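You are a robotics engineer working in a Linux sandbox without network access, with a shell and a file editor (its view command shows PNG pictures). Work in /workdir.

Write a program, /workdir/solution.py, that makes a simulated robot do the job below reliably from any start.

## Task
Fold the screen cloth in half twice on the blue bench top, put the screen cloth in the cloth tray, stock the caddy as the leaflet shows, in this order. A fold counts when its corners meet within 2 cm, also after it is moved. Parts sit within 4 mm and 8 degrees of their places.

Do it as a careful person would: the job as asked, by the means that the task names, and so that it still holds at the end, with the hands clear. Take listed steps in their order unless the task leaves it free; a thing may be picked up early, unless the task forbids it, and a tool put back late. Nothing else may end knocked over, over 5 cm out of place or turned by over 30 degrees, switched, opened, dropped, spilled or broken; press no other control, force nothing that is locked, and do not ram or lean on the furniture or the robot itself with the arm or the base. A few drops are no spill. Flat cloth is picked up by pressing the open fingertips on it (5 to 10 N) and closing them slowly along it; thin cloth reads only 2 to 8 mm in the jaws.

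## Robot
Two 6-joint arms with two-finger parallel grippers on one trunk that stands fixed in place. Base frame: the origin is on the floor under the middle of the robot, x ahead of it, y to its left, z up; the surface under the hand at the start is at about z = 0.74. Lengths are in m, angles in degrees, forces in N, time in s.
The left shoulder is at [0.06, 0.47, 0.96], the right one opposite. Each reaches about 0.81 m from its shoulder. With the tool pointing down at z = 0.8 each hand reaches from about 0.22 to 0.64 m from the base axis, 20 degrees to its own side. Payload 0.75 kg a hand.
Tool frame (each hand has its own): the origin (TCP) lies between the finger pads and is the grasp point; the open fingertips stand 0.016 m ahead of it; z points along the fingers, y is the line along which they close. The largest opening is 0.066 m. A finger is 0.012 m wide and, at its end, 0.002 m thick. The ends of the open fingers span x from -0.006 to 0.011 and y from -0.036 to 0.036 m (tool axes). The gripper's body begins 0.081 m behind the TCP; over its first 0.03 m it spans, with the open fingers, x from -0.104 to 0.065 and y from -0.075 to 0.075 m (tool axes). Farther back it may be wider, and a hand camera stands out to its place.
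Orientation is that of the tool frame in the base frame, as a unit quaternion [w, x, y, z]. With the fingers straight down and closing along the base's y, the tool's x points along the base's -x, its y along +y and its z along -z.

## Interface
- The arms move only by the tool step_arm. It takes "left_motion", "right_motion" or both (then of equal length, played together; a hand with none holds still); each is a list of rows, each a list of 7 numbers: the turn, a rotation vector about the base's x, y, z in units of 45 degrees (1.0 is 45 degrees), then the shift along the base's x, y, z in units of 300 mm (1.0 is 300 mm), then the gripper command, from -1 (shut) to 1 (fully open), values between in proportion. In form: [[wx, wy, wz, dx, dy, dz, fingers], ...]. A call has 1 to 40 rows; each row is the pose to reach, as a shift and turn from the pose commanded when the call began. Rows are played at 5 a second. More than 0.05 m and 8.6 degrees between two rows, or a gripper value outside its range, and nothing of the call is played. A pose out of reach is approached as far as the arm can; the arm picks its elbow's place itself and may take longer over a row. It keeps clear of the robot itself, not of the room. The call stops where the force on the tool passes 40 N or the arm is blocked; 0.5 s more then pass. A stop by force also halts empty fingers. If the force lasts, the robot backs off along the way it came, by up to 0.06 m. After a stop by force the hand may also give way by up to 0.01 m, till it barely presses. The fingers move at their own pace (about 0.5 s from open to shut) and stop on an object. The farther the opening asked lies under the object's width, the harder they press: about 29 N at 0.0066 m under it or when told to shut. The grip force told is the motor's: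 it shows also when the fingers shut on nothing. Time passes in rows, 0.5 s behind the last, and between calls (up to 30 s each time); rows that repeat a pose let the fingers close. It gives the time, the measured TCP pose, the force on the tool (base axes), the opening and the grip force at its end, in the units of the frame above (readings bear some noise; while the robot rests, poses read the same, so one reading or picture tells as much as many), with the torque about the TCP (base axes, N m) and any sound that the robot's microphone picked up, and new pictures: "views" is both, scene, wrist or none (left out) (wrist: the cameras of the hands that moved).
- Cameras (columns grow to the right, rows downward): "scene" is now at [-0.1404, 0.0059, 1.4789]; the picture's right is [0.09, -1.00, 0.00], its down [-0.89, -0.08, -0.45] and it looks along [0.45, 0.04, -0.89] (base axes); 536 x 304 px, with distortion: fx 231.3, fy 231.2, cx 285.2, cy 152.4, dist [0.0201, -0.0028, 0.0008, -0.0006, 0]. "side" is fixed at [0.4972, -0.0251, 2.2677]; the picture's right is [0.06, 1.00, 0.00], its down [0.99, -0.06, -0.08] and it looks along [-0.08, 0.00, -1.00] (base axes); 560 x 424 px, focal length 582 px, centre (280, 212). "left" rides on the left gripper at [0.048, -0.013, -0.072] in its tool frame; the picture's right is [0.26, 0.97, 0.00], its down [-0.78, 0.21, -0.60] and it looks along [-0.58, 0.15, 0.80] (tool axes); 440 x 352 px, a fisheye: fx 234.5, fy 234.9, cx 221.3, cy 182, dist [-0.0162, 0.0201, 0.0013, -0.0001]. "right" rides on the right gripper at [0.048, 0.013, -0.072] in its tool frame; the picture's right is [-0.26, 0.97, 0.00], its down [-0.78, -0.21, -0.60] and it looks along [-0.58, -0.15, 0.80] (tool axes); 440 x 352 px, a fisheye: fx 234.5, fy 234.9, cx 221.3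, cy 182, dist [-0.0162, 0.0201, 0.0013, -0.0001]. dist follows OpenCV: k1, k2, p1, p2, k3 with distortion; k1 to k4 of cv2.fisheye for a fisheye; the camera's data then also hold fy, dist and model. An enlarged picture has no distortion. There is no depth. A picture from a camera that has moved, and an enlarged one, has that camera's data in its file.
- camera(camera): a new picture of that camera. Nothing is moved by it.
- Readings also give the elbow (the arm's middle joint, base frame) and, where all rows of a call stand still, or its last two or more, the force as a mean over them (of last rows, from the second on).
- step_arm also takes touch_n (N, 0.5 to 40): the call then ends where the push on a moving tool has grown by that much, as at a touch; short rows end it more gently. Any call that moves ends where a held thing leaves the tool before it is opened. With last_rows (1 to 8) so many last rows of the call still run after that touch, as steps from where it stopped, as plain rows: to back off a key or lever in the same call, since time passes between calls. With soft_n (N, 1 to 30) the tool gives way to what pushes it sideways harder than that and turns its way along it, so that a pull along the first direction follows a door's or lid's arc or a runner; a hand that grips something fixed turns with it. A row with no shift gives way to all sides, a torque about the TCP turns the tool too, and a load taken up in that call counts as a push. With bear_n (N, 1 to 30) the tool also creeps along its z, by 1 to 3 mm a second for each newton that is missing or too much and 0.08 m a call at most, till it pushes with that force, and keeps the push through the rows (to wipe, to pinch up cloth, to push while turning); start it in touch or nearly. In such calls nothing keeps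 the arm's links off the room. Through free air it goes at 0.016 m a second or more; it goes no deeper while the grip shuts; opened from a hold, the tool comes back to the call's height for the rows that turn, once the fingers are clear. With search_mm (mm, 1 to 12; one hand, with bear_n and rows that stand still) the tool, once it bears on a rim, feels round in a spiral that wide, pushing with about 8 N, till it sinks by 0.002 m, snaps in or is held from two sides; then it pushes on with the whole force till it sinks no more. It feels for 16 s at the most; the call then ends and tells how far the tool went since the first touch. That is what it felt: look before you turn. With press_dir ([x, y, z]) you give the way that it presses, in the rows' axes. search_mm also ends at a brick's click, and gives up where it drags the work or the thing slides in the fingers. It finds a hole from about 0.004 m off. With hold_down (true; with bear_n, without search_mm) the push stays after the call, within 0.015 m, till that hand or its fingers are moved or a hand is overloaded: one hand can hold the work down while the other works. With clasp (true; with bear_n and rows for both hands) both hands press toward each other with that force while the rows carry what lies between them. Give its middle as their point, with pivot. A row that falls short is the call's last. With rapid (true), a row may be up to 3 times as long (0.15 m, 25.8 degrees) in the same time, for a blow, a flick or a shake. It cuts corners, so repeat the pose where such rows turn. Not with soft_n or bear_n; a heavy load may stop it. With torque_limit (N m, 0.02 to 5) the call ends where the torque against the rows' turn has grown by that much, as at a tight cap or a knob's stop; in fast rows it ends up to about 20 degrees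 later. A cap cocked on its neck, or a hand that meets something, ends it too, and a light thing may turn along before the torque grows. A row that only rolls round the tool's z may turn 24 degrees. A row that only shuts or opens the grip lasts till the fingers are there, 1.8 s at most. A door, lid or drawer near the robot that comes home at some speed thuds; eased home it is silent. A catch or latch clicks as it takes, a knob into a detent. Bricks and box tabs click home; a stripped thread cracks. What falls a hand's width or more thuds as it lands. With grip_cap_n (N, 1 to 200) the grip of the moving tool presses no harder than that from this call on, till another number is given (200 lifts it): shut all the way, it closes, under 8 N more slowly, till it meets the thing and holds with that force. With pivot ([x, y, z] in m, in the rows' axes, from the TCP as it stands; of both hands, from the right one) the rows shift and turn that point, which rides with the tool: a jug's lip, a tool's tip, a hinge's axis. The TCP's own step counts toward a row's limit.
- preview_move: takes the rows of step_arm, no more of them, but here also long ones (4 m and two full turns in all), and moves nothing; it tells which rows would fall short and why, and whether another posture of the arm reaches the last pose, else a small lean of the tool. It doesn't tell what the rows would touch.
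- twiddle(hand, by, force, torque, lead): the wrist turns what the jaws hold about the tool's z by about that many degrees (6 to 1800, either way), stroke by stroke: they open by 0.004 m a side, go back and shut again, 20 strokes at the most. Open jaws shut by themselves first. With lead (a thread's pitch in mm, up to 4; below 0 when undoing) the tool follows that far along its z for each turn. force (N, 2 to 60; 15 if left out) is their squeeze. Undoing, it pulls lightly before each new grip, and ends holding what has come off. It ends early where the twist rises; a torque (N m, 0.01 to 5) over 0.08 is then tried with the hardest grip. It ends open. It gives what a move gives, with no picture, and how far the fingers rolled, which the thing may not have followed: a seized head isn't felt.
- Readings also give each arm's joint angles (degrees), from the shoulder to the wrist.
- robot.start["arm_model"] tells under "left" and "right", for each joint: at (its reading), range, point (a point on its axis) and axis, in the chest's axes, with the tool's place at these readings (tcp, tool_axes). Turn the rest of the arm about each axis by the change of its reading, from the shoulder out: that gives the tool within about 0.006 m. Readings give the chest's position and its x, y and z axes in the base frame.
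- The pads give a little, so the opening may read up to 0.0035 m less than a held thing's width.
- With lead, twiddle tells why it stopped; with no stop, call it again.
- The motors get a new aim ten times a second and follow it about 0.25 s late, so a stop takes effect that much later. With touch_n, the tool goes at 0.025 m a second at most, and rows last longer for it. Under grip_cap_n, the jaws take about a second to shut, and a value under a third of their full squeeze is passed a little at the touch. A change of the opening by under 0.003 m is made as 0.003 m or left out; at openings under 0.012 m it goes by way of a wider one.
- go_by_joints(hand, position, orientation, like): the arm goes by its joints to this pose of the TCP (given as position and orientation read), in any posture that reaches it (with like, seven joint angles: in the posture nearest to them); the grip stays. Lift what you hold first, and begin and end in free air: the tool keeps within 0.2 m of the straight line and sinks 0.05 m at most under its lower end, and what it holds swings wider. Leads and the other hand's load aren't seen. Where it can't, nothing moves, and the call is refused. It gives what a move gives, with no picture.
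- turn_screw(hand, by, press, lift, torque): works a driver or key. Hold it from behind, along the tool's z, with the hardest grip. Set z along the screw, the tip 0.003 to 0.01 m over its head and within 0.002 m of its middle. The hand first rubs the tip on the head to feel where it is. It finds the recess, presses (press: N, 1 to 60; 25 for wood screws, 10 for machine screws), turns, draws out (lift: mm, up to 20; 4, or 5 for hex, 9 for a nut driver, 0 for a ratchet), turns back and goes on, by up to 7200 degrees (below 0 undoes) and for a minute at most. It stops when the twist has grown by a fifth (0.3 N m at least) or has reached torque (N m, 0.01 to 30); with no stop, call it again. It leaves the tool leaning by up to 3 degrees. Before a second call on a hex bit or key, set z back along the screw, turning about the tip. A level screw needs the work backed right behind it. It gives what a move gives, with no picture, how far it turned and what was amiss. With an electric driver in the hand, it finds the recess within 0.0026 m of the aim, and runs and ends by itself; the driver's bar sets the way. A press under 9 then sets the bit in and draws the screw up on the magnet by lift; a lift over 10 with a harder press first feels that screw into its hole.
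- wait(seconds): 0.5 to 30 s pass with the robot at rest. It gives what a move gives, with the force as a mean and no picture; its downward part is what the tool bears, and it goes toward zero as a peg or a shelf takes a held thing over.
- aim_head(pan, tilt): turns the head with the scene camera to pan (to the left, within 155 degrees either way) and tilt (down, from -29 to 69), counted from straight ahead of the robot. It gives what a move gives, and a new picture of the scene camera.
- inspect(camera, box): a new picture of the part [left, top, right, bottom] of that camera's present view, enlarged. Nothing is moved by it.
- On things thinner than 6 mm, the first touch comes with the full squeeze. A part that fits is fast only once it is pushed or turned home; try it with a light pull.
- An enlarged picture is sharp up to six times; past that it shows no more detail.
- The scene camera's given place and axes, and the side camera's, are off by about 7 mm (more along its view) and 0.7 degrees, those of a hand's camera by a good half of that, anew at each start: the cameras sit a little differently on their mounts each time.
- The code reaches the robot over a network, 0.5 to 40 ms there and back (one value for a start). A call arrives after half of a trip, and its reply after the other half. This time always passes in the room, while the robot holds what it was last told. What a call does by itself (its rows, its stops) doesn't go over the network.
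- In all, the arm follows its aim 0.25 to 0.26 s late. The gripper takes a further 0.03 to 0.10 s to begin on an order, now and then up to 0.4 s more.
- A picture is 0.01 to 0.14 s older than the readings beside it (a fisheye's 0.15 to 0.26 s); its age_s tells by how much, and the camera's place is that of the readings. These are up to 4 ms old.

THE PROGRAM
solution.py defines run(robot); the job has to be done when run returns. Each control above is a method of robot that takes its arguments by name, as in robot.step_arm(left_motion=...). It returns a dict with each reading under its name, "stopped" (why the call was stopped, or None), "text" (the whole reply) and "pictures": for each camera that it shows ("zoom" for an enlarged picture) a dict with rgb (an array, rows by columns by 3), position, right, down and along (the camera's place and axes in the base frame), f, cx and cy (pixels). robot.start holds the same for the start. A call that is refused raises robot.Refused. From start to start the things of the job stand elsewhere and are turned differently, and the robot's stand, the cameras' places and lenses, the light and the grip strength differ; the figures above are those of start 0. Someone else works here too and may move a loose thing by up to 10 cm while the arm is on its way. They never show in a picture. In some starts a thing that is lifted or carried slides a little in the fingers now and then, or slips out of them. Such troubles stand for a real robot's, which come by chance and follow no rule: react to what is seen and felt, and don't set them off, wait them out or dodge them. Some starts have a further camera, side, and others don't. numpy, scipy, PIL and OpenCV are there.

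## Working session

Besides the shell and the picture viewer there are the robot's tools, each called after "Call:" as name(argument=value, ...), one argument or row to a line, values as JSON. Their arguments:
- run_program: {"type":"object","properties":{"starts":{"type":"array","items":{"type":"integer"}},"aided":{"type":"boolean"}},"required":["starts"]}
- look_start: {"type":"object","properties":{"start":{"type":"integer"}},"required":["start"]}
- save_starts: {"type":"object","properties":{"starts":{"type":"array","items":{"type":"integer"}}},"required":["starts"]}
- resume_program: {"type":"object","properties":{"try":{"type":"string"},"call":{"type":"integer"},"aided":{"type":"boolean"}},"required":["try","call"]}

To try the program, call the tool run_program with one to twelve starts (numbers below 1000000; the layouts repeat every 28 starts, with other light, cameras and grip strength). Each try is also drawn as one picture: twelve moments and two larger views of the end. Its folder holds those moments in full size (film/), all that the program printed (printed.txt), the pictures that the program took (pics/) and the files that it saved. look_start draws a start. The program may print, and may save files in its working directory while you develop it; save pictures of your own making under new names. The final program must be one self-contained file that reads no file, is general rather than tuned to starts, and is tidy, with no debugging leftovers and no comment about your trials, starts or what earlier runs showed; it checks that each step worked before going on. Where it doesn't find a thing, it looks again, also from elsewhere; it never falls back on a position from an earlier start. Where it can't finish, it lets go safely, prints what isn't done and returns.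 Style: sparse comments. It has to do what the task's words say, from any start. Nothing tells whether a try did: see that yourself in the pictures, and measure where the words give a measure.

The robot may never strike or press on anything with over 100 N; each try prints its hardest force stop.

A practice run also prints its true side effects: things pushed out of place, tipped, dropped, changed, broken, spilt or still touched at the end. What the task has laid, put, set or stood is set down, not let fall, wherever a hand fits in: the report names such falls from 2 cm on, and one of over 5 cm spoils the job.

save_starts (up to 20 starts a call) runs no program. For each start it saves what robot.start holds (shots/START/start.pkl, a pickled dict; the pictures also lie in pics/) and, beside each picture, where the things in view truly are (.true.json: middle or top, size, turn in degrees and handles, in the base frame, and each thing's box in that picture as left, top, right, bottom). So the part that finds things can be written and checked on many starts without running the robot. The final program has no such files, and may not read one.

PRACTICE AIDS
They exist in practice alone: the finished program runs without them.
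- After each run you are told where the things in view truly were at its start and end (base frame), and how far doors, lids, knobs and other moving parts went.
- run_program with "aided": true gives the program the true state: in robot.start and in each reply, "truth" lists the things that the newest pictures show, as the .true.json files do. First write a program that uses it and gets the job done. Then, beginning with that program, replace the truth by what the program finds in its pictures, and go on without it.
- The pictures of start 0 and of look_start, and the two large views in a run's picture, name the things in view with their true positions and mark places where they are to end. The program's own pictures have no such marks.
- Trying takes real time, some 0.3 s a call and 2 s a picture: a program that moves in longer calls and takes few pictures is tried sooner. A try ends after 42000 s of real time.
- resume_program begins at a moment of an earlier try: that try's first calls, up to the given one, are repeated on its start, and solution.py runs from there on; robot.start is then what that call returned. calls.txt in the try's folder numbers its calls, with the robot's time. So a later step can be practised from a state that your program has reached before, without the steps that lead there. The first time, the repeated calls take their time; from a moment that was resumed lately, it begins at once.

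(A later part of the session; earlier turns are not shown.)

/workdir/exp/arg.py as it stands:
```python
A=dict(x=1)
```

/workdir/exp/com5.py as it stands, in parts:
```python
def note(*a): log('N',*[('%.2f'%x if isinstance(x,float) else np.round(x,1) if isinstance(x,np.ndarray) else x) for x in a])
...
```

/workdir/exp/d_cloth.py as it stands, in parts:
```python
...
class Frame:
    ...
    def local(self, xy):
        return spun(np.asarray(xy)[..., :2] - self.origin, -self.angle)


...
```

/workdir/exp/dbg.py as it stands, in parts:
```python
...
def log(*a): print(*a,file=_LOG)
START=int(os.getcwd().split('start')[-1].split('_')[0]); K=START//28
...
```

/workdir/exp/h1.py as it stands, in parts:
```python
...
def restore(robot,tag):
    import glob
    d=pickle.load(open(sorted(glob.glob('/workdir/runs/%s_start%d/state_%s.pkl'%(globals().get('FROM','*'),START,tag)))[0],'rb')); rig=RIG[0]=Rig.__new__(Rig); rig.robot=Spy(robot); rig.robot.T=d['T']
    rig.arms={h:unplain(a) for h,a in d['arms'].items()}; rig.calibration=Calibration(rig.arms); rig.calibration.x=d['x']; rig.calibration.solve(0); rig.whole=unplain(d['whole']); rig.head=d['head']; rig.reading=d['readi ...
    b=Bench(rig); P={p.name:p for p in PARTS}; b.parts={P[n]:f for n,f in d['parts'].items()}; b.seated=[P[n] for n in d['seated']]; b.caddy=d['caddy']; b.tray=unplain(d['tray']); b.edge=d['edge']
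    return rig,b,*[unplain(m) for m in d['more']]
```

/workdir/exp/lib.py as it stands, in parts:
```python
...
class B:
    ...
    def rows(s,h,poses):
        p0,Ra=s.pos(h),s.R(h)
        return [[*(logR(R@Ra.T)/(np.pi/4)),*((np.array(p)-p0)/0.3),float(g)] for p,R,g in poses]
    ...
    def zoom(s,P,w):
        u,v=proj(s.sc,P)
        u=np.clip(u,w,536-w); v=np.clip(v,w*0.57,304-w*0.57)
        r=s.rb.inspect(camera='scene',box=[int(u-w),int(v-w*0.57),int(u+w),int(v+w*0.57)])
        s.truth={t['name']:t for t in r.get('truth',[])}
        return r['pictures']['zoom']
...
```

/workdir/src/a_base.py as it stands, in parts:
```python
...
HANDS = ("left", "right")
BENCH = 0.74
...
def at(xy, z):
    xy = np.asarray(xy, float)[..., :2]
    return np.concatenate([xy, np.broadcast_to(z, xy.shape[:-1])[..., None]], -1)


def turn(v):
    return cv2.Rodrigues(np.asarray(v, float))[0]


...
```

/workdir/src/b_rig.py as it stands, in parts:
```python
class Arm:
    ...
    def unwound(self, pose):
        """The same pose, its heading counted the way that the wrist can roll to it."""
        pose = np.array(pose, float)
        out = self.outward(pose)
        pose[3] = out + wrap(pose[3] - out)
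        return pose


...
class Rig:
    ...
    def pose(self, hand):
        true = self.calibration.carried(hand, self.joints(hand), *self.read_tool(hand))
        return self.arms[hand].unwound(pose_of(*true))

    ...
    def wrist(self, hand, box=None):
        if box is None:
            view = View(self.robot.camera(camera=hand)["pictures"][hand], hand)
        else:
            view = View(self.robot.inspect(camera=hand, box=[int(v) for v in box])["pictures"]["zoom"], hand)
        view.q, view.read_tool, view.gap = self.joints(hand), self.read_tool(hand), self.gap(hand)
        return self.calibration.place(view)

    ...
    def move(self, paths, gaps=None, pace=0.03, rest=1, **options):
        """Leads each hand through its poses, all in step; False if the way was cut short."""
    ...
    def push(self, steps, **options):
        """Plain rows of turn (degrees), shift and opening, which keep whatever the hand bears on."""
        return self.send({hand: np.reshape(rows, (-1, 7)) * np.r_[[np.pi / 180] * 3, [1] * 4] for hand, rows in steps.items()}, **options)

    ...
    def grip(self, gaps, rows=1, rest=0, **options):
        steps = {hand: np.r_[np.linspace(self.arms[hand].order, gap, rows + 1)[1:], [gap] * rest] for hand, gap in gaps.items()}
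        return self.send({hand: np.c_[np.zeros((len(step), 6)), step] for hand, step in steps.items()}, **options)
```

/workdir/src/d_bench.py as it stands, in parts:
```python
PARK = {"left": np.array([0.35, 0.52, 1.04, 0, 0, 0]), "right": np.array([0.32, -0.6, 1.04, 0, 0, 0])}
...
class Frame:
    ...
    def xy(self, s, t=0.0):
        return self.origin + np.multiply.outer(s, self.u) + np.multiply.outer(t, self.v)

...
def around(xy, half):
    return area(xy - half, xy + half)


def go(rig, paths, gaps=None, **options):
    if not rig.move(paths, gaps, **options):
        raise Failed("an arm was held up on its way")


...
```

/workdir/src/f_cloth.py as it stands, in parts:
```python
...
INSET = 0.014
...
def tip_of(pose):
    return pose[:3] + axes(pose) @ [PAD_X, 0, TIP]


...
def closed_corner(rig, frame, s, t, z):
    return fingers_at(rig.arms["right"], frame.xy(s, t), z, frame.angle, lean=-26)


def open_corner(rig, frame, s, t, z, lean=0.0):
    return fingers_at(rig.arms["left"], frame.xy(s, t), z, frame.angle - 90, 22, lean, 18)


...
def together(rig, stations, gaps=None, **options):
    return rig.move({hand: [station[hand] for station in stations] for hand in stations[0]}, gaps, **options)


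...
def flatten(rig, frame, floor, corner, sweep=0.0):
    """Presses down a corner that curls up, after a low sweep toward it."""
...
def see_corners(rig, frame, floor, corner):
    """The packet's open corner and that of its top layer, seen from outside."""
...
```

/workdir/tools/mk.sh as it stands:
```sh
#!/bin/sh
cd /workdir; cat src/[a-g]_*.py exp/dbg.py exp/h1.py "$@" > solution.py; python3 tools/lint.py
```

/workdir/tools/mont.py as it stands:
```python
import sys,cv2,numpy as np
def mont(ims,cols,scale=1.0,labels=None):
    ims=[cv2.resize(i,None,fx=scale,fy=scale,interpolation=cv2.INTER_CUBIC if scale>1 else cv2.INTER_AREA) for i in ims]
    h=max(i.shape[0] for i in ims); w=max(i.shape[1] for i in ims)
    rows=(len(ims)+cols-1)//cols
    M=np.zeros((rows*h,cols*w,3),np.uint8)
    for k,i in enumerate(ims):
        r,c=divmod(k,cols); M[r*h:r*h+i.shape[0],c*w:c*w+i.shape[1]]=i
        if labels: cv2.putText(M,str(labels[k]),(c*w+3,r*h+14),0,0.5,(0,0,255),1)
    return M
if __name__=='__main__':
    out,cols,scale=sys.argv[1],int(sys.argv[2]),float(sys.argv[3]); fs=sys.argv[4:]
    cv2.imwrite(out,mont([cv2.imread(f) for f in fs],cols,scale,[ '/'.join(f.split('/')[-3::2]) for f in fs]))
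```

View /workdir/v/a.png

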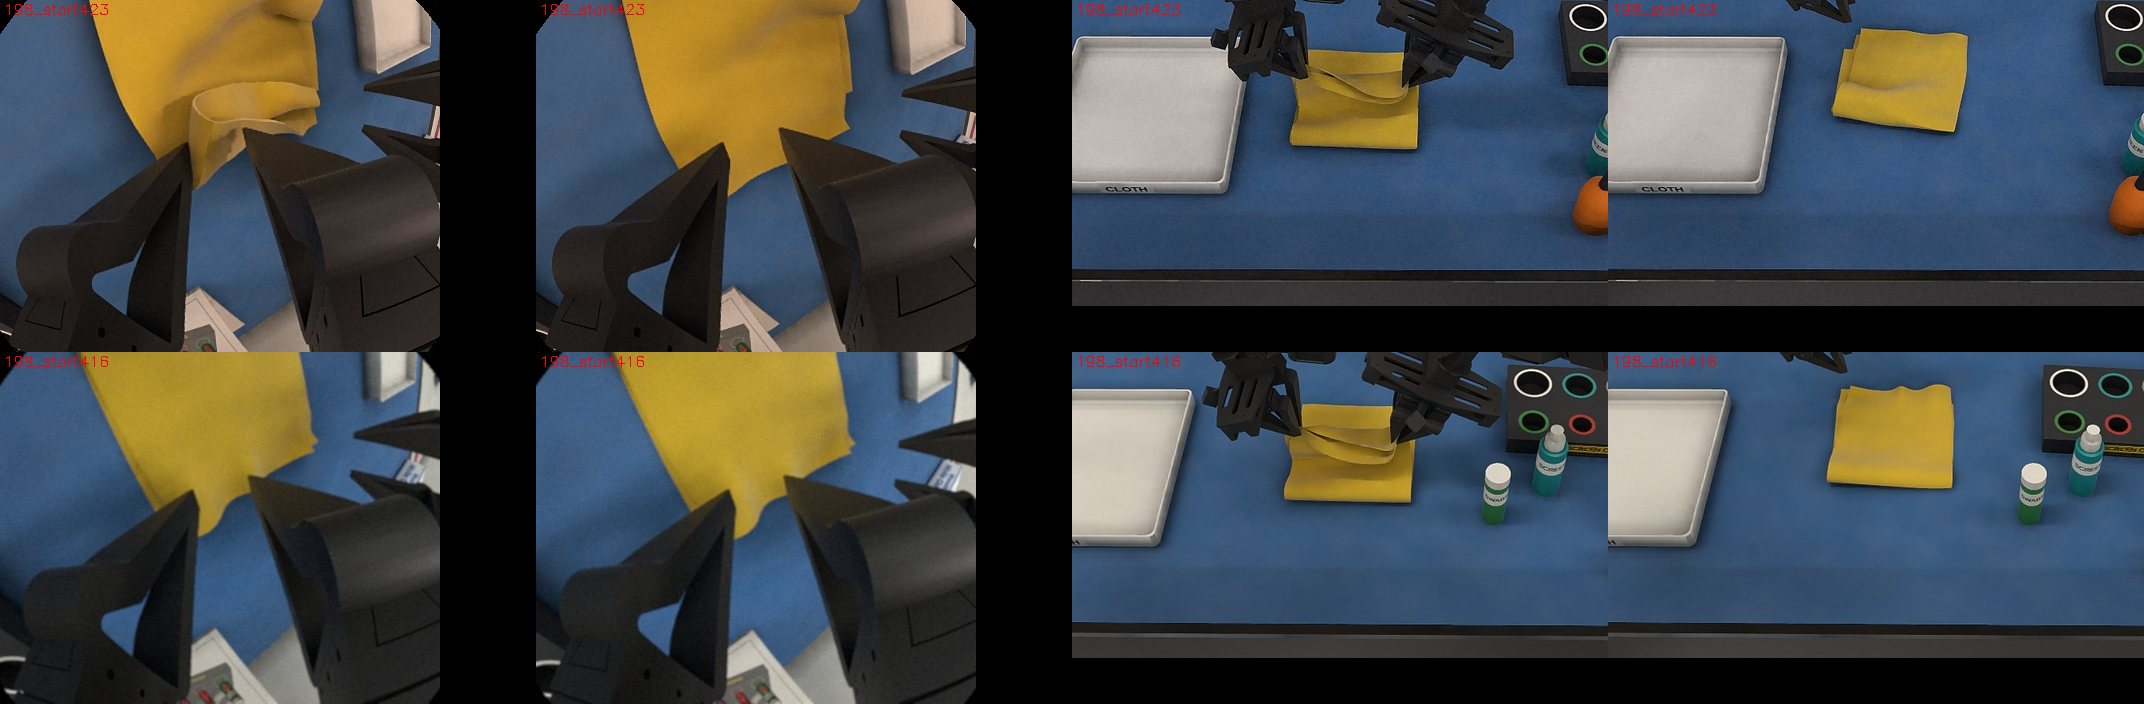

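```bash
cd /workdir && cat tools/arg2.sh && cat > exp/e67.py <<'E'
FROM='184' if START<388 else '185' if START<401 else '190' if START<413 else '198'
import re
def logged(prefix,k=-1):
    l=[l for l in open('/workdir/runs/%s_start%d/log.txt'%(FROM,START)) if l.startswith(prefix)][k]
    return [np.array(x.split(),float)/1000 for x in re.findall(r'\[([^\]]*)\]',l)]
def emulate(rig,stations):
    for h in stations[0]:
        P=np.array([rig.arms[h].unwound(s[h]) for s in stations]); P=np.vstack([np.linspace(a,b,12) for a,b in zip(P[:-1],P[1:])])
        arm=rig.arms[h]; last=rig.rows(h,P)[0][-1]; arm.aim=(arm.aim[0]+last[3:6],turn(last[:3])@arm.aim[1]); arm.order=0.0
def run(robot):
    rig,bench,frame,near=restore(robot,'strip'); held=frame.local(tip_of(rig.pose('right'))); t=near[1]-INSET
    rig.reading.update({k:v for k,v in robot.start.items() if k!='pictures'})
    far=logged('C far')[-1]; aside=far[1]-near[1]-(0.001 if FROM=='198' else 0.003)
    end=far[0]-(0.058 if rig.gap("left") < 0.0034 and FROM=='198' else 0.052)+0.4*aside
    def both(s, z, ahead, aside=aside):
        return {"left": open_corner(rig, frame, s + ahead, t + aside, z), "right": closed_corner(rig, frame, s, held[1] + 0.004 + aside, z)}
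    S=[both(end - s, z, 0.012) for s, z in ((0.045, 0.062), (0.015, 0.034), (0, 0.015))]
    emulate(rig,S+[dict(S[-1],left=both(end, 0.012, 0.015)["left"])])
    def tell(tag):
        note('cloth',frame,tag,*[np.r_[frame.local(tip_of(rig.pose(h)))-far,tip_of(rig.pose(h))[2]-BENCH] for h in HANDS])
        z=rig.zoom(around(frame.xy(far[0]-0.04),0.08)); a=rig.wrist('right'); b=rig.wrist('left')
        cv2.imwrite('t_%s.png'%tag,np.vstack([cv2.resize(z.rgb,(440,250)),a.rgb[:260],b.rgb[:260]])[...,::-1].astype(np.uint8))
    tell('0')
    V=A['V']
    if A.get('loosen',1):
        for gap, force in ((0.006, 200), (0.0, 3)): rig.grip({"right": gap}, rest=2, grip_cap_n=force)
    if V=='D':
        rig.grip({'right':0.024},rows=2,rest=1,grip_cap_n=200); tell('1')
        for s, z, more, pace in ((0.008, 0.012, 0.022, 0.004), (0.03, 0.012, 0.02, 0.006)):
            rig.move({'left':both(end + s, z, more)['left']}, {"left": 0.03}, pace=pace, grip_cap_n=200)
        tell('2')
        rig.move({'left':both(end+0.034,0.055,0.02)['left'],'right':both(end+0.004,0.055,0)['right']},pace=0.015); tell('3')
    if V=='J':
        for k,(s, z, more, pace) in enumerate(((0.008, 0.012, 0.022, 0.004), (0.03, 0.012, 0.02, 0.006), (0.034, 0.055, 0.02, 0.015))):
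            together(rig, [both(end + s, z, more, aside)], {"left": 0.03, "right": 0.024}, pace=pace, grip_cap_n=200); tell(str(k+1))
E
tools/arg2.sh e67 "V='D'"; grep -H 'C far' runs/198_*/log.txt runs/190_start40[268]/log.txt | cut -c1-42
```

```text
#!/bin/sh
cd /workdir; echo "A=dict($2)" > exp/arg.py; tools/mk.sh exp/arg.py exp/$1.py
runs/198_start413/log.txt:C far #105 (2 7 
runs/198_start414/log.txt:C far #99 (-1 6 
runs/198_start415/log.txt:C far #102 (2 7 
runs/198_start416/log.txt:C far #86 (-0 6 
runs/198_start418/log.txt:C far #84 (2 6 1
runs/198_start419/log.txt:C far #84 (3 6 2
runs/198_start420/log.txt:C far #116 (-20 
runs/198_start421/log.txt:C far #89 (-2 6 
runs/198_start422/log.txt:C far #107 (1 5 
runs/198_start423/log.txt:C far #88 (1 7 1
runs/198_start424/log.txt:C far #101 (2 4 
runs/198_start425/log.txt:C far #109 (1 9 
runs/190_start402/log.txt:C far #78 (-0 8 
runs/190_start406/log.txt:C far #93 (-1 11
runs/190_start408/log.txt:C far #75 (1 7 1
```

Call:
resume_program(
  try="198_start423",
  call=91,
  aided=true,
)

```text
start 423: the program ran to its end; ended at 150 s after 22 calls; force stops 0; side effects: cs cloth is still touched; picture: runs/199_start423/film.png
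truly, at the start (base frame, m): screen cloth middle [0.457, 0.018, 0.741], its own corners [[0.303, 0.163, 0.741], [0.311, -0.135, 0.741], [0.61, -0.122, 0.742], [0.6, 0.167, 0.741]], 100% lying open; blue bench top top [0.585, -0.025, 0.74], turned -90.0 degrees; cloth tray inside top [0.435, 0.31, 0.744], turned -90.0 degrees; cleaning caddy middle [0.546, -0.325, 0.754], turned -91.0 degrees; solvent bottle middle [0.39, -0.497, 0.793], turned -140.0 degrees; screen spray middle [0.364, -0.224, 0.794], turned -172.0 degrees; finger cot tube middle [0.261, -0.328, 0.775], turned -76.0 degrees; air blower middle [0.297, -0.207, 0.794], turned 120.0 degrees; swab tube middle [0.429, -0.283, 0.783], turned -7.0 degrees; lens brush middle [0.446, -0.42, 0.78], turned -14.0 degrees; inspection torch middle [0.323, -0.293, 0.782], turned -31.0 degrees; sticker tub middle [0.348, -0.408, 0.769], turned 25.0 degrees; cloth tray middle [0.435, 0.31, 0.752], turned -90.0 degrees
truly, at the end (base frame, m): screen cloth middle [0.471, 0.056, 0.751], its own corners [[0.544, 0.127, 0.742], [0.559, 0.108, 0.753], [0.513, 0.11, 0.747], [0.541, 0.121, 0.741]], 25% lying open; blue bench top top [0.585, -0.025, 0.74], turned -90.0 degrees; cloth tray inside top [0.435, 0.31, 0.744], turned -90.0 degrees; cleaning caddy middle [0.546, -0.325, 0.754], turned -91.0 degrees; solvent bottle middle [0.39, -0.497, 0.793], turned -140.0 degrees; screen spray middle [0.364, -0.224, 0.794], turned -172.0 degrees; finger cot tube middle [0.261, -0.328, 0.775], turned -76.0 degrees; air blower middle [0.297, -0.207, 0.794], turned 120.0 degrees; swab tube middle [0.429, -0.283, 0.783], turned -7.0 degrees; lens brush middle [0.446, -0.42, 0.78], turned -14.0 degrees; inspection torch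 middle [0.323, -0.293, 0.782], turned -31.0 degrees; sticker tub middle [0.348, -0.408, 0.769], turned 25.0 degrees; cloth tray middle [0.435, 0.31, 0.752], turned -90.0 degrees; pack of surface wipes middle [0.855, 0.175, 0.766], turned -93.0 degrees; leaflet middle [0.792, -0.257, 0.873], turned -87.0 degrees; box of nitrile gloves middle [0.845, 0.445, 0.773], turned -88.0 degrees
```

Call:
resume_program(
  try="198_start416",
  call=89,
  aided=true,
)

```text
start 416: the program ran to its end; ended at 165 s after 22 calls; force stops 0; side effects: none; picture: runs/200_start416/film.png
truly, at the start (base frame, m): screen cloth middle [0.418, 0.116, 0.741], its own corners [[0.252, 0.246, 0.741], [0.287, -0.049, 0.741], [0.583, -0.01, 0.742], [0.547, 0.277, 0.741]], 100% lying open; blue bench top top [0.585, 0.075, 0.74], turned -90.0 degrees; cloth tray inside top [0.435, 0.41, 0.744], turned -90.0 degrees; cleaning caddy middle [0.517, -0.223, 0.754], turned -94.0 degrees; solvent bottle middle [0.41, -0.301, 0.793], turned -176.0 degrees; screen spray middle [0.412, -0.143, 0.794], turned -85.0 degrees; finger cot tube middle [0.569, -0.433, 0.775], turned 115.0 degrees; air blower middle [0.313, -0.419, 0.794], turned 12.0 degrees; swab tube middle [0.369, -0.078, 0.783], turned -89.0 degrees; lens brush middle [0.303, -0.341, 0.78], turned 135.0 degrees; inspection torch middle [0.428, -0.394, 0.782], turned -139.0 degrees; sticker tub middle [0.309, -0.232, 0.769], turned 37.0 degrees
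truly, at the end (base frame, m): screen cloth middle [0.471, 0.092, 0.744], its own corners [[0.538, 0.16, 0.742], [0.538, 0.158, 0.758], [0.533, 0.152, 0.761], [0.538, 0.154, 0.741]], 26% lying open; blue bench top top [0.585, 0.075, 0.74], turned -90.0 degrees; cloth tray inside top [0.435, 0.41, 0.744], turned -90.0 degrees; cleaning caddy middle [0.517, -0.223, 0.754], turned -94.0 degrees; solvent bottle middle [0.41, -0.301, 0.793], turned -176.0 degrees; screen spray middle [0.412, -0.143, 0.794], turned -85.0 degrees; finger cot tube middle [0.569, -0.433, 0.775], turned 115.0 degrees; air blower middle [0.313, -0.419, 0.794], turned 12.0 degrees; swab tube middle [0.369, -0.078, 0.783], turned -89.0 degrees; lens brush middle [0.303, -0.341, 0.78], turned 135.0 degrees; inspection torch middle [0.428, -0.394, 0.782], turned -139.0 degrees; sticker tub middle [0.309, -0.232, 0.769], turned 37.0 degrees; cloth tray middle [0.435, 0.41, 0.752], turned -90.0 degrees; pack of surface wipes middle [0.855, 0.275, 0.766], turned -93.0 degrees; leaflet middle [0.778, -0.218, 0.873], turned -95.0 degrees
```

```bash
cd /workdir/runs; cat 199_*/log.txt 200_*/log.txt; python3 ../tools/mont.py ../v/a.png 4 0.85 199_*/t_?.png 200_*/t_?.png
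```

```text
C 0 #0 (2 7 1) (-38 3 42) (-39 1 12) max 57 top 43 c3 (130 65 0) [-42.2 -16.   16.8] [ -58.4 -127.7   14.9]
C 1 #7 (3 6 1) (-36 3 42) (-38 1 12) max 57 top 43 c3 (130 65 0) [-40.8 -16.1  16.8] [ -58.5 -127.8   14. ]
C 2 #13 (3 6 1) (-0 1 20) (-25 -2 8) max 30 top 29 c3 (130 65 0) [ -6.5 -14.   13. ] [ -58.2 -127.9   13.8]
C 3 #18 (3 6 1) (19 -12 12) (-27 -13 6) max 46 top 66 c3 (130 65 0) [ -0.5 -14.   57.6] [ -53.9 -127.6   56.2]
C 0 #0 (-1 6 3) (-33 -0 15) (-33 -3 11) max 36 top 30 c3 (125 75 1) [-33.5 -16.4  15.3] [ -48.5 -121.6   16.7]
C 1 #7 (-1 6 4) (-31 1 15) (-31 -2 10) max 35 top 29 c3 (125 75 1) [-31.2 -15.3  15. ] [ -46.4 -122.    12.8]
C 2 #13 (-0 6 1) (-7 3 21) (-20 -4 7) max 23 top 30 c3 (124 75 1) [  2.6 -13.9  13.6] [ -46.3 -122.1   12.7]
C 3 #18 (-0 6 1) (-0 4 17) (-5 -2 20) max 21 top 21 c3 (124 75 0) [  5.6 -15.8  57.2] [ -42.6 -122.4   57.1]
```

View /workdir/v/a.png

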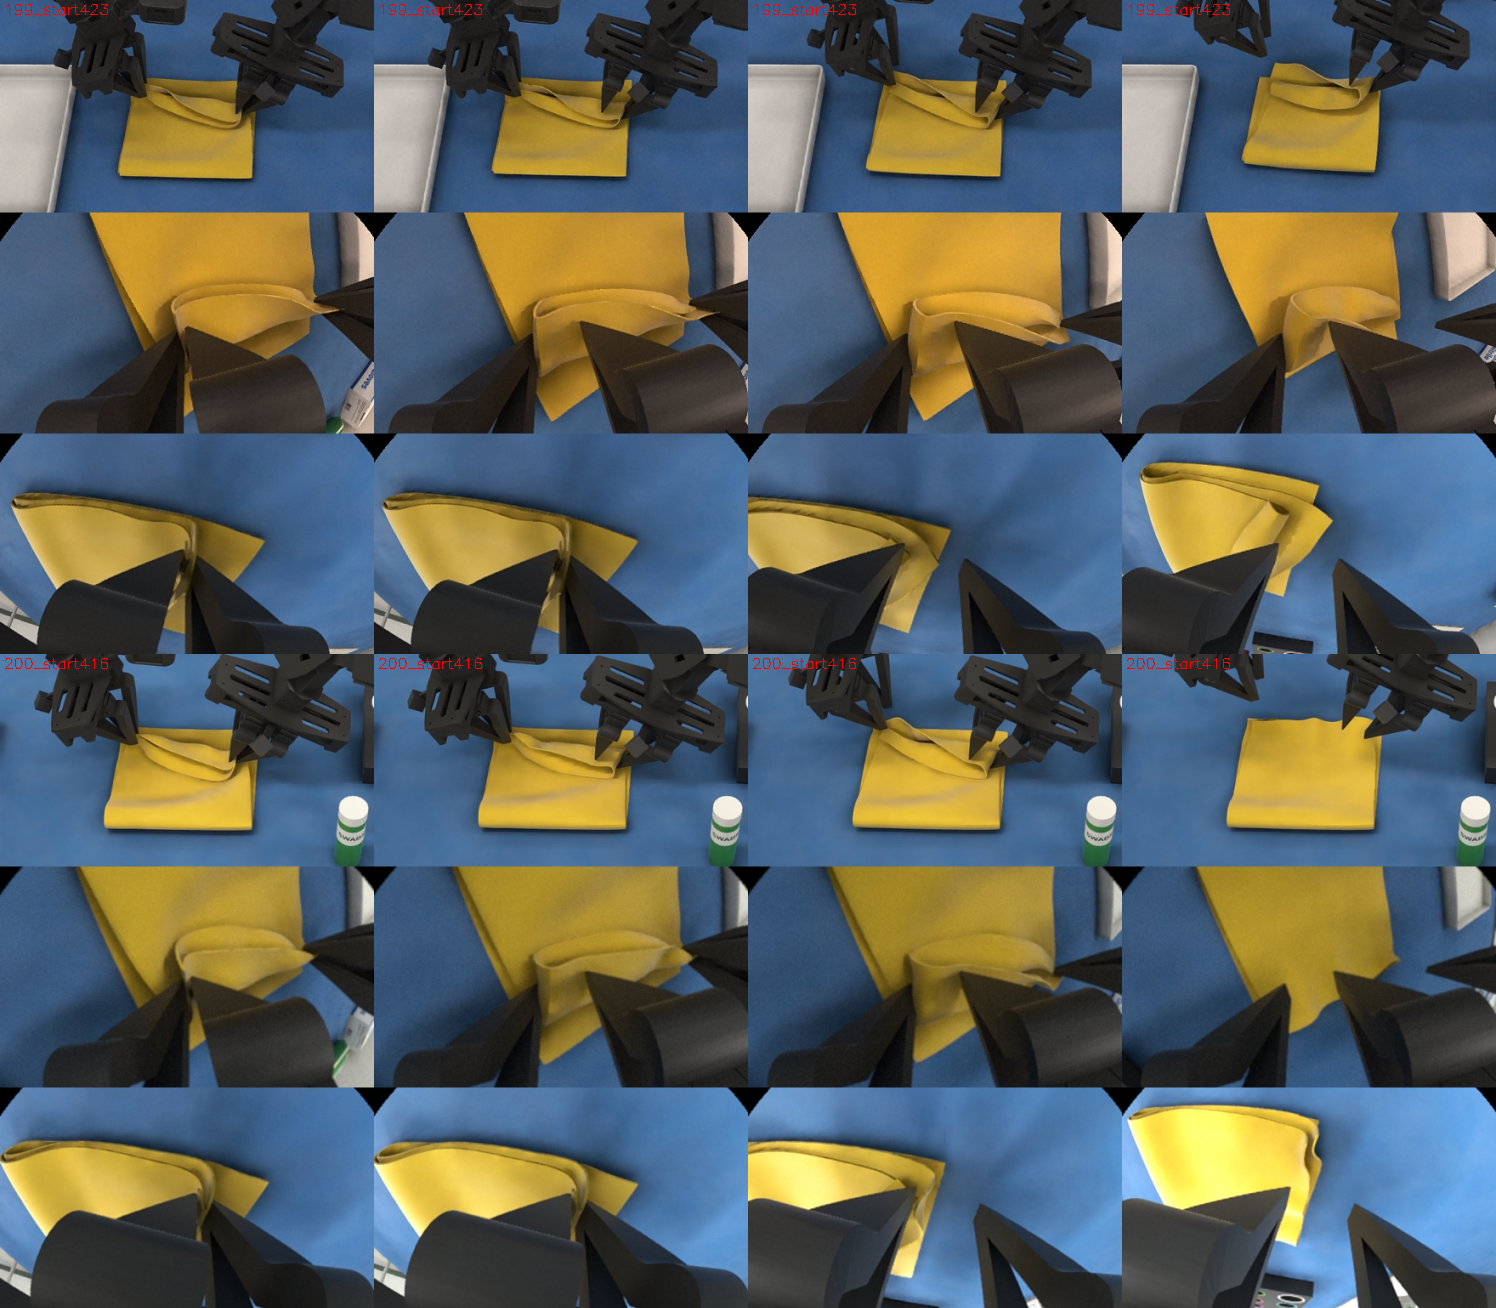

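```bash
cd /workdir && cat >> exp/e67.py <<'E'
    if V=='E':
        g=A.get('g',0.05); tr=held[1]+0.004+aside
        rig.push({'right':[[0,0,0,*(at(-frame.v*max(0,k*g/2*0.9-0.009),max(0,k*g/2*0.44-0.004))),k*g] for k in (0.25,0.5,0.75,1,1)]},grip_cap_n=200); tell('1')
        rig.move({'right':closed_corner(rig,frame,end+0.008,tr-0.014,0.06)},pace=0.012); tell('2')
        rig.move({'left':both(end + 0.008, 0.012, 0.022)['left']}, {"left": 0.03}, pace=0.004, grip_cap_n=200)
        rig.move({'left':both(end + 0.03, 0.012, 0.02)['left']}, pace=0.006)
        rig.move({'left':both(end+0.034,0.055,0.02)['left']},pace=0.015); tell('3')
    go(rig, {"right": [closed_corner(rig, frame, end - 0.02, held[1] - 0.03, 0.13), PARK["right"]]})
    flatten(rig, frame, 0.0, far - [0.007, 0.004], 0.018)
    rim, top = see_corners(rig, frame, 0.0, far); flatten(rig, frame, 0.0, top)
E
tools/arg2.sh e67 "V='E',loosen=0"
```

```text
(no output)
```

Call:
resume_program(
  try="198_start423",
  call=91,
  aided=true,
)

```text
start 423: the program ran to its end; ended at 174 s after 38 calls; force stops 0; side effects: none; picture: runs/201_start423/film.png
truly, at the start (base frame, m): screen cloth middle [0.457, 0.018, 0.741], its own corners [[0.303, 0.163, 0.741], [0.311, -0.135, 0.741], [0.61, -0.122, 0.742], [0.6, 0.167, 0.741]], 100% lying open; blue bench top top [0.585, -0.025, 0.74], turned -90.0 degrees; cloth tray inside top [0.435, 0.31, 0.744], turned -90.0 degrees; cleaning caddy middle [0.546, -0.325, 0.754], turned -91.0 degrees; solvent bottle middle [0.39, -0.497, 0.793], turned -140.0 degrees; screen spray middle [0.364, -0.224, 0.794], turned -172.0 degrees; finger cot tube middle [0.261, -0.328, 0.775], turned -76.0 degrees; air blower middle [0.297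, -0.207, 0.794], turned 120.0 degrees; swab tube middle [0.429, -0.283, 0.783], turned -7.0 degrees; lens brush middle [0.446, -0.42, 0.78], turned -14.0 degrees; inspection torch middle [0.323, -0.293, 0.782], turned -31.0 degrees; sticker tub middle [0.348, -0.408, 0.769], turned 25.0 degrees; cloth tray middle [0.435, 0.31, 0.752], turned -90.0 degrees
truly, at the end (base frame, m): screen cloth middle [0.468, 0.061, 0.744], its own corners [[0.543, 0.128, 0.743], [0.544, 0.126, 0.744], [0.534, 0.126, 0.757], [0.541, 0.121, 0.741]], 26% lying open; blue bench top top [0.585, -0.025, 0.74], turned -90.0 degrees; cloth tray inside top [0.435, 0.31, 0.744], turned -90.0 degrees; cleaning caddy middle [0.546, -0.325, 0.754], turned -91.0 degrees; solvent bottle middle [0.39, -0.497, 0.793], turned -140.0 degrees; screen spray middle [0.364, -0.224, 0.794], turned -172.0 degrees; finger cot tube middle [0.261, -0.328, 0.775], turned -76.0 degrees; air blower middle [0.297, -0.207, 0.794], turned 120.0 degrees; swab tube middle [0.429, -0.283, 0.783], turned -7.0 degrees; lens brush middle [0.446, -0.42, 0.78], turned -14.0 degrees; inspection torch middle [0.323, -0.293, 0.782], turned -31.0 degrees; sticker tub middle [0.348, -0.408, 0.769], turned 25.0 degrees; cloth tray middle [0.435, 0.31, 0.752], turned -90.0 degrees; pack of surface wipes middle [0.855, 0.175, 0.766], turned -93.0 degrees
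```

Call:
resume_program(
  try="198_start416",
  call=89,
  aided=true,
)

```text
start 416: the program ran to its end; ended at 179 s after 40 calls; force stops 0; side effects: none; picture: runs/202_start416/film.png
truly, at the start (base frame, m): screen cloth middle [0.418, 0.116, 0.741], its own corners [[0.252, 0.246, 0.741], [0.287, -0.049, 0.741], [0.583, -0.01, 0.742], [0.547, 0.277, 0.741]], 100% lying open; blue bench top top [0.585, 0.075, 0.74], turned -90.0 degrees; cloth tray inside top [0.435, 0.41, 0.744], turned -90.0 degrees; cleaning caddy middle [0.517, -0.223, 0.754], turned -94.0 degrees; solvent bottle middle [0.41, -0.301, 0.793], turned -176.0 degrees; screen spray middle [0.412, -0.143, 0.794], turned -85.0 degrees; finger cot tube middle [0.569, -0.433, 0.775], turned 115.0 degrees; air blower middle [0.313, -0.419, 0.794], turned 12.0 degrees; swab tube middle [0.369, -0.078, 0.783], turned -89.0 degrees; lens brush middle [0.303, -0.341, 0.78], turned 135.0 degrees; inspection torch middle [0.428, -0.394, 0.782], turned -139.0 degrees; sticker tub middle [0.309, -0.232, 0.769], turned 37.0 degrees
truly, at the end (base frame, m): screen cloth middle [0.47, 0.093, 0.744], its own corners [[0.537, 0.16, 0.742], [0.545, 0.164, 0.752], [0.541, 0.155, 0.751], [0.539, 0.154, 0.741]], 26% lying open; blue bench top top [0.585, 0.075, 0.74], turned -90.0 degrees; cloth tray inside top [0.435, 0.41, 0.744], turned -90.0 degrees; cleaning caddy middle [0.517, -0.223, 0.754], turned -94.0 degrees; solvent bottle middle [0.41, -0.301, 0.793], turned -176.0 degrees; screen spray middle [0.412, -0.143, 0.794], turned -85.0 degrees; finger cot tube middle [0.569, -0.433, 0.775], turned 115.0 degrees; air blower middle [0.313, -0.419, 0.794],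 turned 12.0 degrees; swab tube middle [0.369, -0.078, 0.783], turned -89.0 degrees; lens brush middle [0.303, -0.341, 0.78], turned 135.0 degrees; inspection torch middle [0.428, -0.394, 0.782], turned -139.0 degrees; sticker tub middle [0.309, -0.232, 0.769], turned 37.0 degrees; cloth tray middle [0.435, 0.41, 0.752], turned -90.0 degrees; pack of surface wipes middle [0.855, 0.275, 0.766], turned -93.0 degrees; red lead middle [0.392, -0.865, 0.742]; red power plug middle [0.54, -0.83, 0.745], turned -90.0 degrees
```

```bash
cd /workdir/runs; cat 201_*/log.txt 202_*/log.txt; python3 ../tools/mont.py ../v/a.png 4 0.75 201_*/t_?.png 202_*/t_?.png
```

```text
C 0 #0 (2 7 1) (-38 3 42) (-39 1 12) max 57 top 43 c3 (130 65 0) [-42.2 -16.   16.8] [ -58.4 -127.7   14.9]
C 1 #5 (2 7 1) (-36 3 42) (-38 2 12) max 56 top 43 c3 (130 65 0) [-41.6 -15.8  16.5] [ -59.8 -138.    12.2]
C 2 #10 (3 6 1) (-36 3 42) (-38 1 12) max 57 top 43 c3 (130 65 0) [-40.8 -15.9  16.7] [ -49.7 -142.    61.1]
C 3 #17 (2 7 2) (3 5 3) (-14 2 20) max 25 top 21 c3 (130 65 0) [ -0.9 -14.9  58.5] [ -48.3 -141.2   64.4]
C tap #28 (2 7 2) (3 5 3) (-7 4 16) max 18 top 17 c3 (130 65 0) 
C tap #37 (2 7 2) (3 5 3) (-7 5 16) max 18 top 17 c3 (130 65 0) 
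C 0 #0 (-1 6 3) (-33 -0 15) (-33 -3 11) max 36 top 30 c3 (125 75 1) [-33.5 -16.4  15.3] [ -48.5 -121.6   16.7]
C 1 #5 (-1 6 3) (-32 -0 15) (-32 -4 11) max 35 top 37 c3 (125 75 1) [-32.4 -15.8  15.6] [ -52.4 -130.4   14.5]
C 2 #10 (-1 6 4) (-32 1 15) (-32 -3 11) max 35 top 38 c3 (125 75 1) [-31.9 -14.9  15.4] [ -39.5 -137.5   59.4]
C 3 #17 (-0 6 1) (0 8 17) (-1 -0 16) max 19 top 26 c3 (124 75 0) [  6.7 -14.1  56.8] [ -38.2 -136.8   63. ]
C tap #29 (-1 6 1) (5 10 12) (2 0 12) max 17 top 25 c3 (125 75 0) 
C tap #39 (-2 6 1) (5 10 11) (2 1 10) max 16 top 23 c3 (125 75 0) 
```

View /workdir/v/a.png

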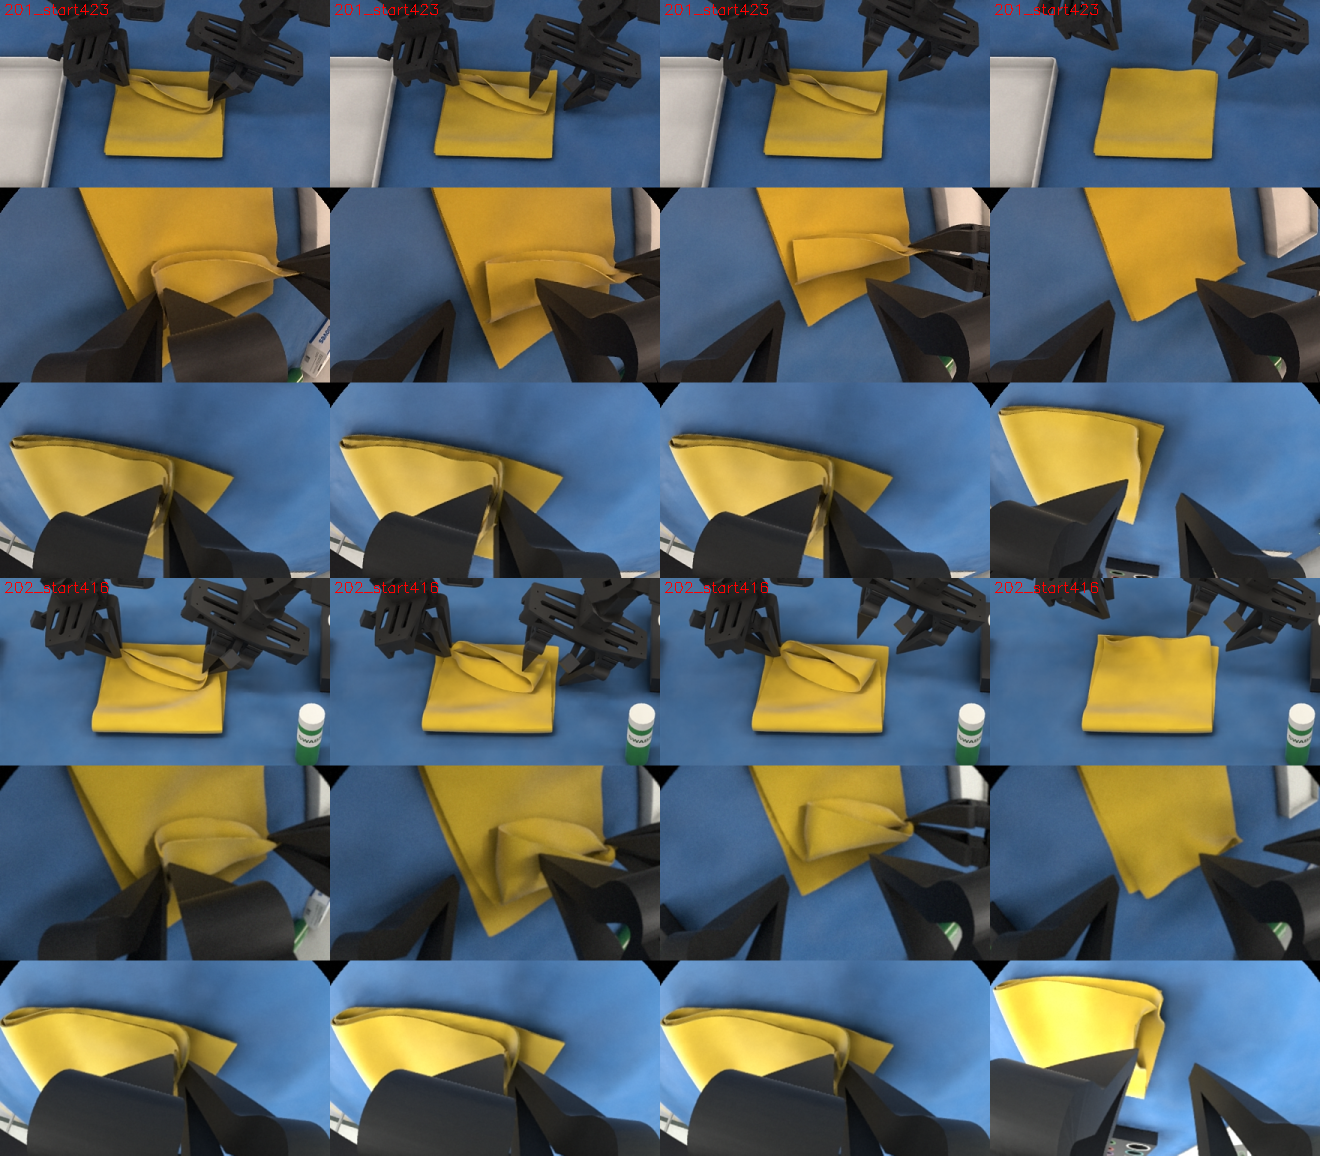

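Call:
resume_program(
  try="198_start422",
  call=110,
  aided=true,
)

```text
start 422: the program ran to its end; ended at 208 s after 39 calls; force stops 0; side effects: none; picture: runs/203_start422/film.png
truly, at the start (base frame, m): screen cloth middle [0.481, -0.008, 0.741], its own corners [[0.313, 0.12, 0.741], [0.352, -0.175, 0.741], [0.647, -0.131, 0.742], [0.608, 0.154, 0.741]], 100% lying open; blue bench top top [0.585, -0.025, 0.74], turned -90.0 degrees; cloth tray inside top [0.435, 0.31, 0.744], turned -90.0 degrees; cleaning caddy middle [0.577, -0.279, 0.754], turned -90.0 degrees; solvent bottle middle [0.414, -0.362, 0.793], turned -158.0 degrees; screen spray middle [0.302, -0.28, 0.794], turned 130.0 degrees; finger cot tube middle [0.563, -0.492, 0.775], turned -1.0 degrees; air blower middle [0.291, -0.413, 0.794], turned 99.0 degrees; swab tube middle [0.467, -0.485, 0.783], turned -121.0 degrees; lens brush middle [0.428, -0.276, 0.78], turned -69.0 degrees; inspection torch middle [0.362, -0.579, 0.782], turned 43.0 degrees; sticker tub middle [0.374, -0.207, 0.769], turned -63.0 degrees; cloth tray middle [0.435, 0.31, 0.752], turned -90.0 degrees
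truly, at the end (base frame, m): screen cloth middle [0.478, 0.063, 0.744], its own corners [[0.551, 0.13, 0.743], [0.555, 0.128, 0.753], [0.55, 0.128, 0.756], [0.55, 0.125, 0.741]], 26% lying open; blue bench top top [0.585, -0.025, 0.74], turned -90.0 degrees; cloth tray inside top [0.435, 0.31, 0.744], turned -90.0 degrees; cleaning caddy middle [0.577, -0.279, 0.754], turned -90.0 degrees; solvent bottle middle [0.414, -0.362, 0.793], turned -158.0 degrees; screen spray middle [0.302, -0.28, 0.794], turned 130.0 degrees; finger cot tube middle [0.563, -0.492, 0.775], turned -1.0 degrees; air blower middle [0.291, -0.413, 0.794], turned 99.0 degrees; swab tube middle [0.467, -0.485, 0.783], turned -121.0 degrees; lens brush middle [0.428, -0.276, 0.78], turned -69.0 degrees; inspection torch middle [0.362, -0.579, 0.782], turned 43.0 degrees; sticker tub middle [0.374, -0.207, 0.769], turned -63.0 degrees; cloth tray middle [0.435, 0.31, 0.752], turned -90.0 degrees; pack of surface wipes middle [0.855, 0.175, 0.766], turned -93.0 degrees; box of nitrile gloves middle [0.845, 0.445, 0.773], turned -88.0 degrees
```

Call:
resume_program(
  try="198_start418",
  call=87,
  aided=true,
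)

```text
start 418: the program ran to its end; ended at 173 s after 38 calls; force stops 0; side effects: none; picture: runs/204_start418/film.png
truly, at the start (base frame, m): screen cloth middle [0.482, 0.06, 0.741], its own corners [[0.323, 0.198, 0.741], [0.343, -0.098, 0.741], [0.64, -0.073, 0.742], [0.619, 0.214, 0.741]], 100% lying open; blue bench top top [0.635, 0.025, 0.74], turned -90.0 degrees; cloth tray inside top [0.485, 0.36, 0.744], turned -90.0 degrees; cleaning caddy middle [0.604, -0.38, 0.754], turned 75.0 degrees; solvent bottle middle [0.412, -0.305, 0.793], turned 83.0 degrees; screen spray middle [0.472, -0.381, 0.794], turned 127.0 degrees; finger cot tube middle [0.458, -0.194, 0.775], turned 31.0 degrees; air blower middle [0.422, -0.475, 0.794], turned -167.0 degrees; swab tube middle [0.301, -0.421, 0.783], turned -62.0 degrees; lens brush middle [0.645, -0.109, 0.78], turned 153.0 degrees; inspection torch middle [0.476, -0.254, 0.782], turned -149.0 degrees; sticker tub middle [0.372, -0.154, 0.769], turned 71.0 degrees
truly, at the end (base frame, m): screen cloth middle [0.46, 0.097, 0.744], its own corners [[0.532, 0.169, 0.743], [0.531, 0.167, 0.751], [0.525, 0.164, 0.756], [0.528, 0.166, 0.741]], 27% lying open; blue bench top top [0.635, 0.025, 0.74], turned -90.0 degrees; cloth tray inside top [0.485, 0.36, 0.744], turned -90.0 degrees; cleaning caddy middle [0.604, -0.38, 0.754], turned 75.0 degrees; solvent bottle middle [0.412, -0.305, 0.793], turned 83.0 degrees; screen spray middle [0.472, -0.381, 0.794], turned 127.0 degrees; finger cot tube middle [0.458, -0.194, 0.775], turned 31.0 degrees; air blower middle [0.422, -0.475, 0.794], turned -167.0 degrees; swab tube middle [0.301, -0.421, 0.783], turned -62.0 degrees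; lens brush middle [0.645, -0.109, 0.78], turned 153.0 degrees; inspection torch middle [0.476, -0.254, 0.782], turned -149.0 degrees; sticker tub middle [0.372, -0.154, 0.769], turned 71.0 degrees; cloth tray middle [0.485, 0.36, 0.752], turned -90.0 degrees; pack of surface wipes middle [0.905, 0.225, 0.766], turned -93.0 degrees; red lead middle [0.442, -0.915, 0.742]
```

Call:
resume_program(
  try="198_start413",
  call=108,
  aided=true,
)

```text
start 413: the program ran to its end; ended at 207 s after 39 calls; force stops 0; side effects: none; picture: runs/205_start413/film.png
truly, at the start (base frame, m): screen cloth middle [0.412, 0.213, 0.741], its own corners [[0.248, 0.346, 0.741], [0.278, 0.05, 0.741], [0.575, 0.085, 0.742], [0.544, 0.372, 0.741]], 100% lying open; blue bench top top [0.535, 0.175, 0.74], turned -90.0 degrees; cloth tray inside top [0.385, 0.51, 0.744], turned -90.0 degrees; cleaning caddy middle [0.525, -0.125, 0.754], turned -81.0 degrees; solvent bottle middle [0.397, -0.008, 0.793], turned 28.0 degrees; screen spray middle [0.332, -0.146, 0.794], turned 57.0 degrees; finger cot tube middle [0.352, -0.213, 0.775], turned 65.0 degrees; air blower middle [0.218, -0.168, 0.794], turned -100.0 degrees; swab tube middle [0.283, -0.286, 0.783], turned 72.0 degrees; lens brush middle [0.307, -0.069, 0.78], turned -36.0 degrees; inspection torch middle [0.294, -0.206, 0.782], turned -155.0 degrees; sticker tub middle [0.247, -0.035, 0.769], turned 18.0 degrees; cloth tray middle [0.385, 0.51, 0.752], turned -90.0 degrees; leaflet middle [0.728, -0.11, 0.873], turned -92.0 degrees
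truly, at the end (base frame, m): screen cloth middle [0.454, 0.143, 0.744], its own corners [[0.498, 0.23, 0.743], [0.509, 0.23, 0.753], [0.502, 0.225, 0.757], [0.498, 0.223, 0.741]], 26% lying open; blue bench top top [0.535, 0.175, 0.74], turned -90.0 degrees; cloth tray inside top [0.385, 0.51, 0.744], turned -90.0 degrees; cleaning caddy middle [0.525, -0.125, 0.754], turned -81.0 degrees; solvent bottle middle [0.412, -0.28, 0.793], turned 3.0 degrees; screen spray middle [0.332, -0.146, 0.794], turned 57.0 degrees; finger cot tube middle [0.352, -0.213, 0.775], turned 65.0 degrees; air blower middle [0.218, -0.168, 0.794], turned -100.0 degrees; swab tube middle [0.283, -0.286, 0.783], turned 72.0 degrees; lens brush middle [0.307, -0.069, 0.78], turned -36.0 degrees; inspection torch middle [0.294, -0.206, 0.782], turned -155.0 degrees; sticker tub middle [0.247, -0.035, 0.769], turned 18.0 degrees; cloth tray middle [0.385, 0.51, 0.752], turned -90.0 degrees; red lead middle [0.342, -0.765, 0.742]; pack of surface wipes middle [0.805, 0.375, 0.766], turned -93.0 degrees; red power plug middle [0.49, -0.73, 0.745], turned -90.0 degrees
```

Call:
resume_program(
  try="190_start406",
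  call=96,
  aided=true,
)

```text
start 406: the program ran to its end; ended at 198 s after 39 calls; force stops 0; side effects: none; picture: runs/206_start406/film.png
truly, at the start (base frame, m): screen cloth middle [0.368, 0.153, 0.741], its own corners [[0.193, 0.272, 0.741], [0.248, -0.021, 0.741], [0.541, 0.039, 0.742], [0.486, 0.322, 0.741]], 100% lying open; blue bench top top [0.535, 0.125, 0.74], turned -90.0 degrees; cloth tray inside top [0.385, 0.46, 0.744], turned -90.0 degrees; cleaning caddy middle [0.511, -0.208, 0.754], turned -101.0 degrees; solvent bottle middle [0.384, -0.248, 0.793], turned -149.0 degrees; screen spray middle [0.277, -0.182, 0.794], turned -45.0 degrees; finger cot tube middle [0.344, -0.182, 0.775], turned 98.0 degrees; air blower middle [0.362, -0.045, 0.794], turned 105.0 degrees; swab tube middle [0.209, -0.012, 0.783], turned 150.0 degrees; lens brush middle [0.224, -0.096, 0.78], turned -2.0 degrees; inspection torch middle [0.318, -0.275, 0.782], turned 176.0 degrees; sticker tub middle [0.383, -0.396, 0.769], turned -143.0 degrees
truly, at the end (base frame, m): screen cloth middle [0.47, 0.122, 0.744], its own corners [[0.523, 0.204, 0.742], [0.538, 0.199, 0.744], [0.527, 0.194, 0.758], [0.524, 0.194, 0.741]], 27% lying open; blue bench top top [0.535, 0.125, 0.74], turned -90.0 degrees; cloth tray inside top [0.385, 0.46, 0.744], turned -90.0 degrees; cleaning caddy middle [0.511, -0.208, 0.754], turned -101.0 degrees; solvent bottle middle [0.384, -0.248, 0.793], turned -149.0 degrees; screen spray middle [0.277, -0.182, 0.794], turned -45.0 degrees; finger cot tube middle [0.344, -0.182, 0.775], turned 98.0 degrees; air blower middle [0.274, -0.353, 0.794], turned 75.0 degrees; swab tube middle [0.209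, -0.012, 0.783], turned 150.0 degrees; lens brush middle [0.224, -0.096, 0.78], turned -2.0 degrees; inspection torch middle [0.318, -0.275, 0.782], turned 176.0 degrees; sticker tub middle [0.383, -0.396, 0.769], turned -143.0 degrees; cloth tray middle [0.385, 0.46, 0.752], turned -90.0 degrees; pack of surface wipes middle [0.805, 0.325, 0.766], turned -93.0 degrees; leaflet middle [0.724, -0.099, 0.873], turned -86.0 degrees; red lead middle [0.342, -0.815, 0.742]
```

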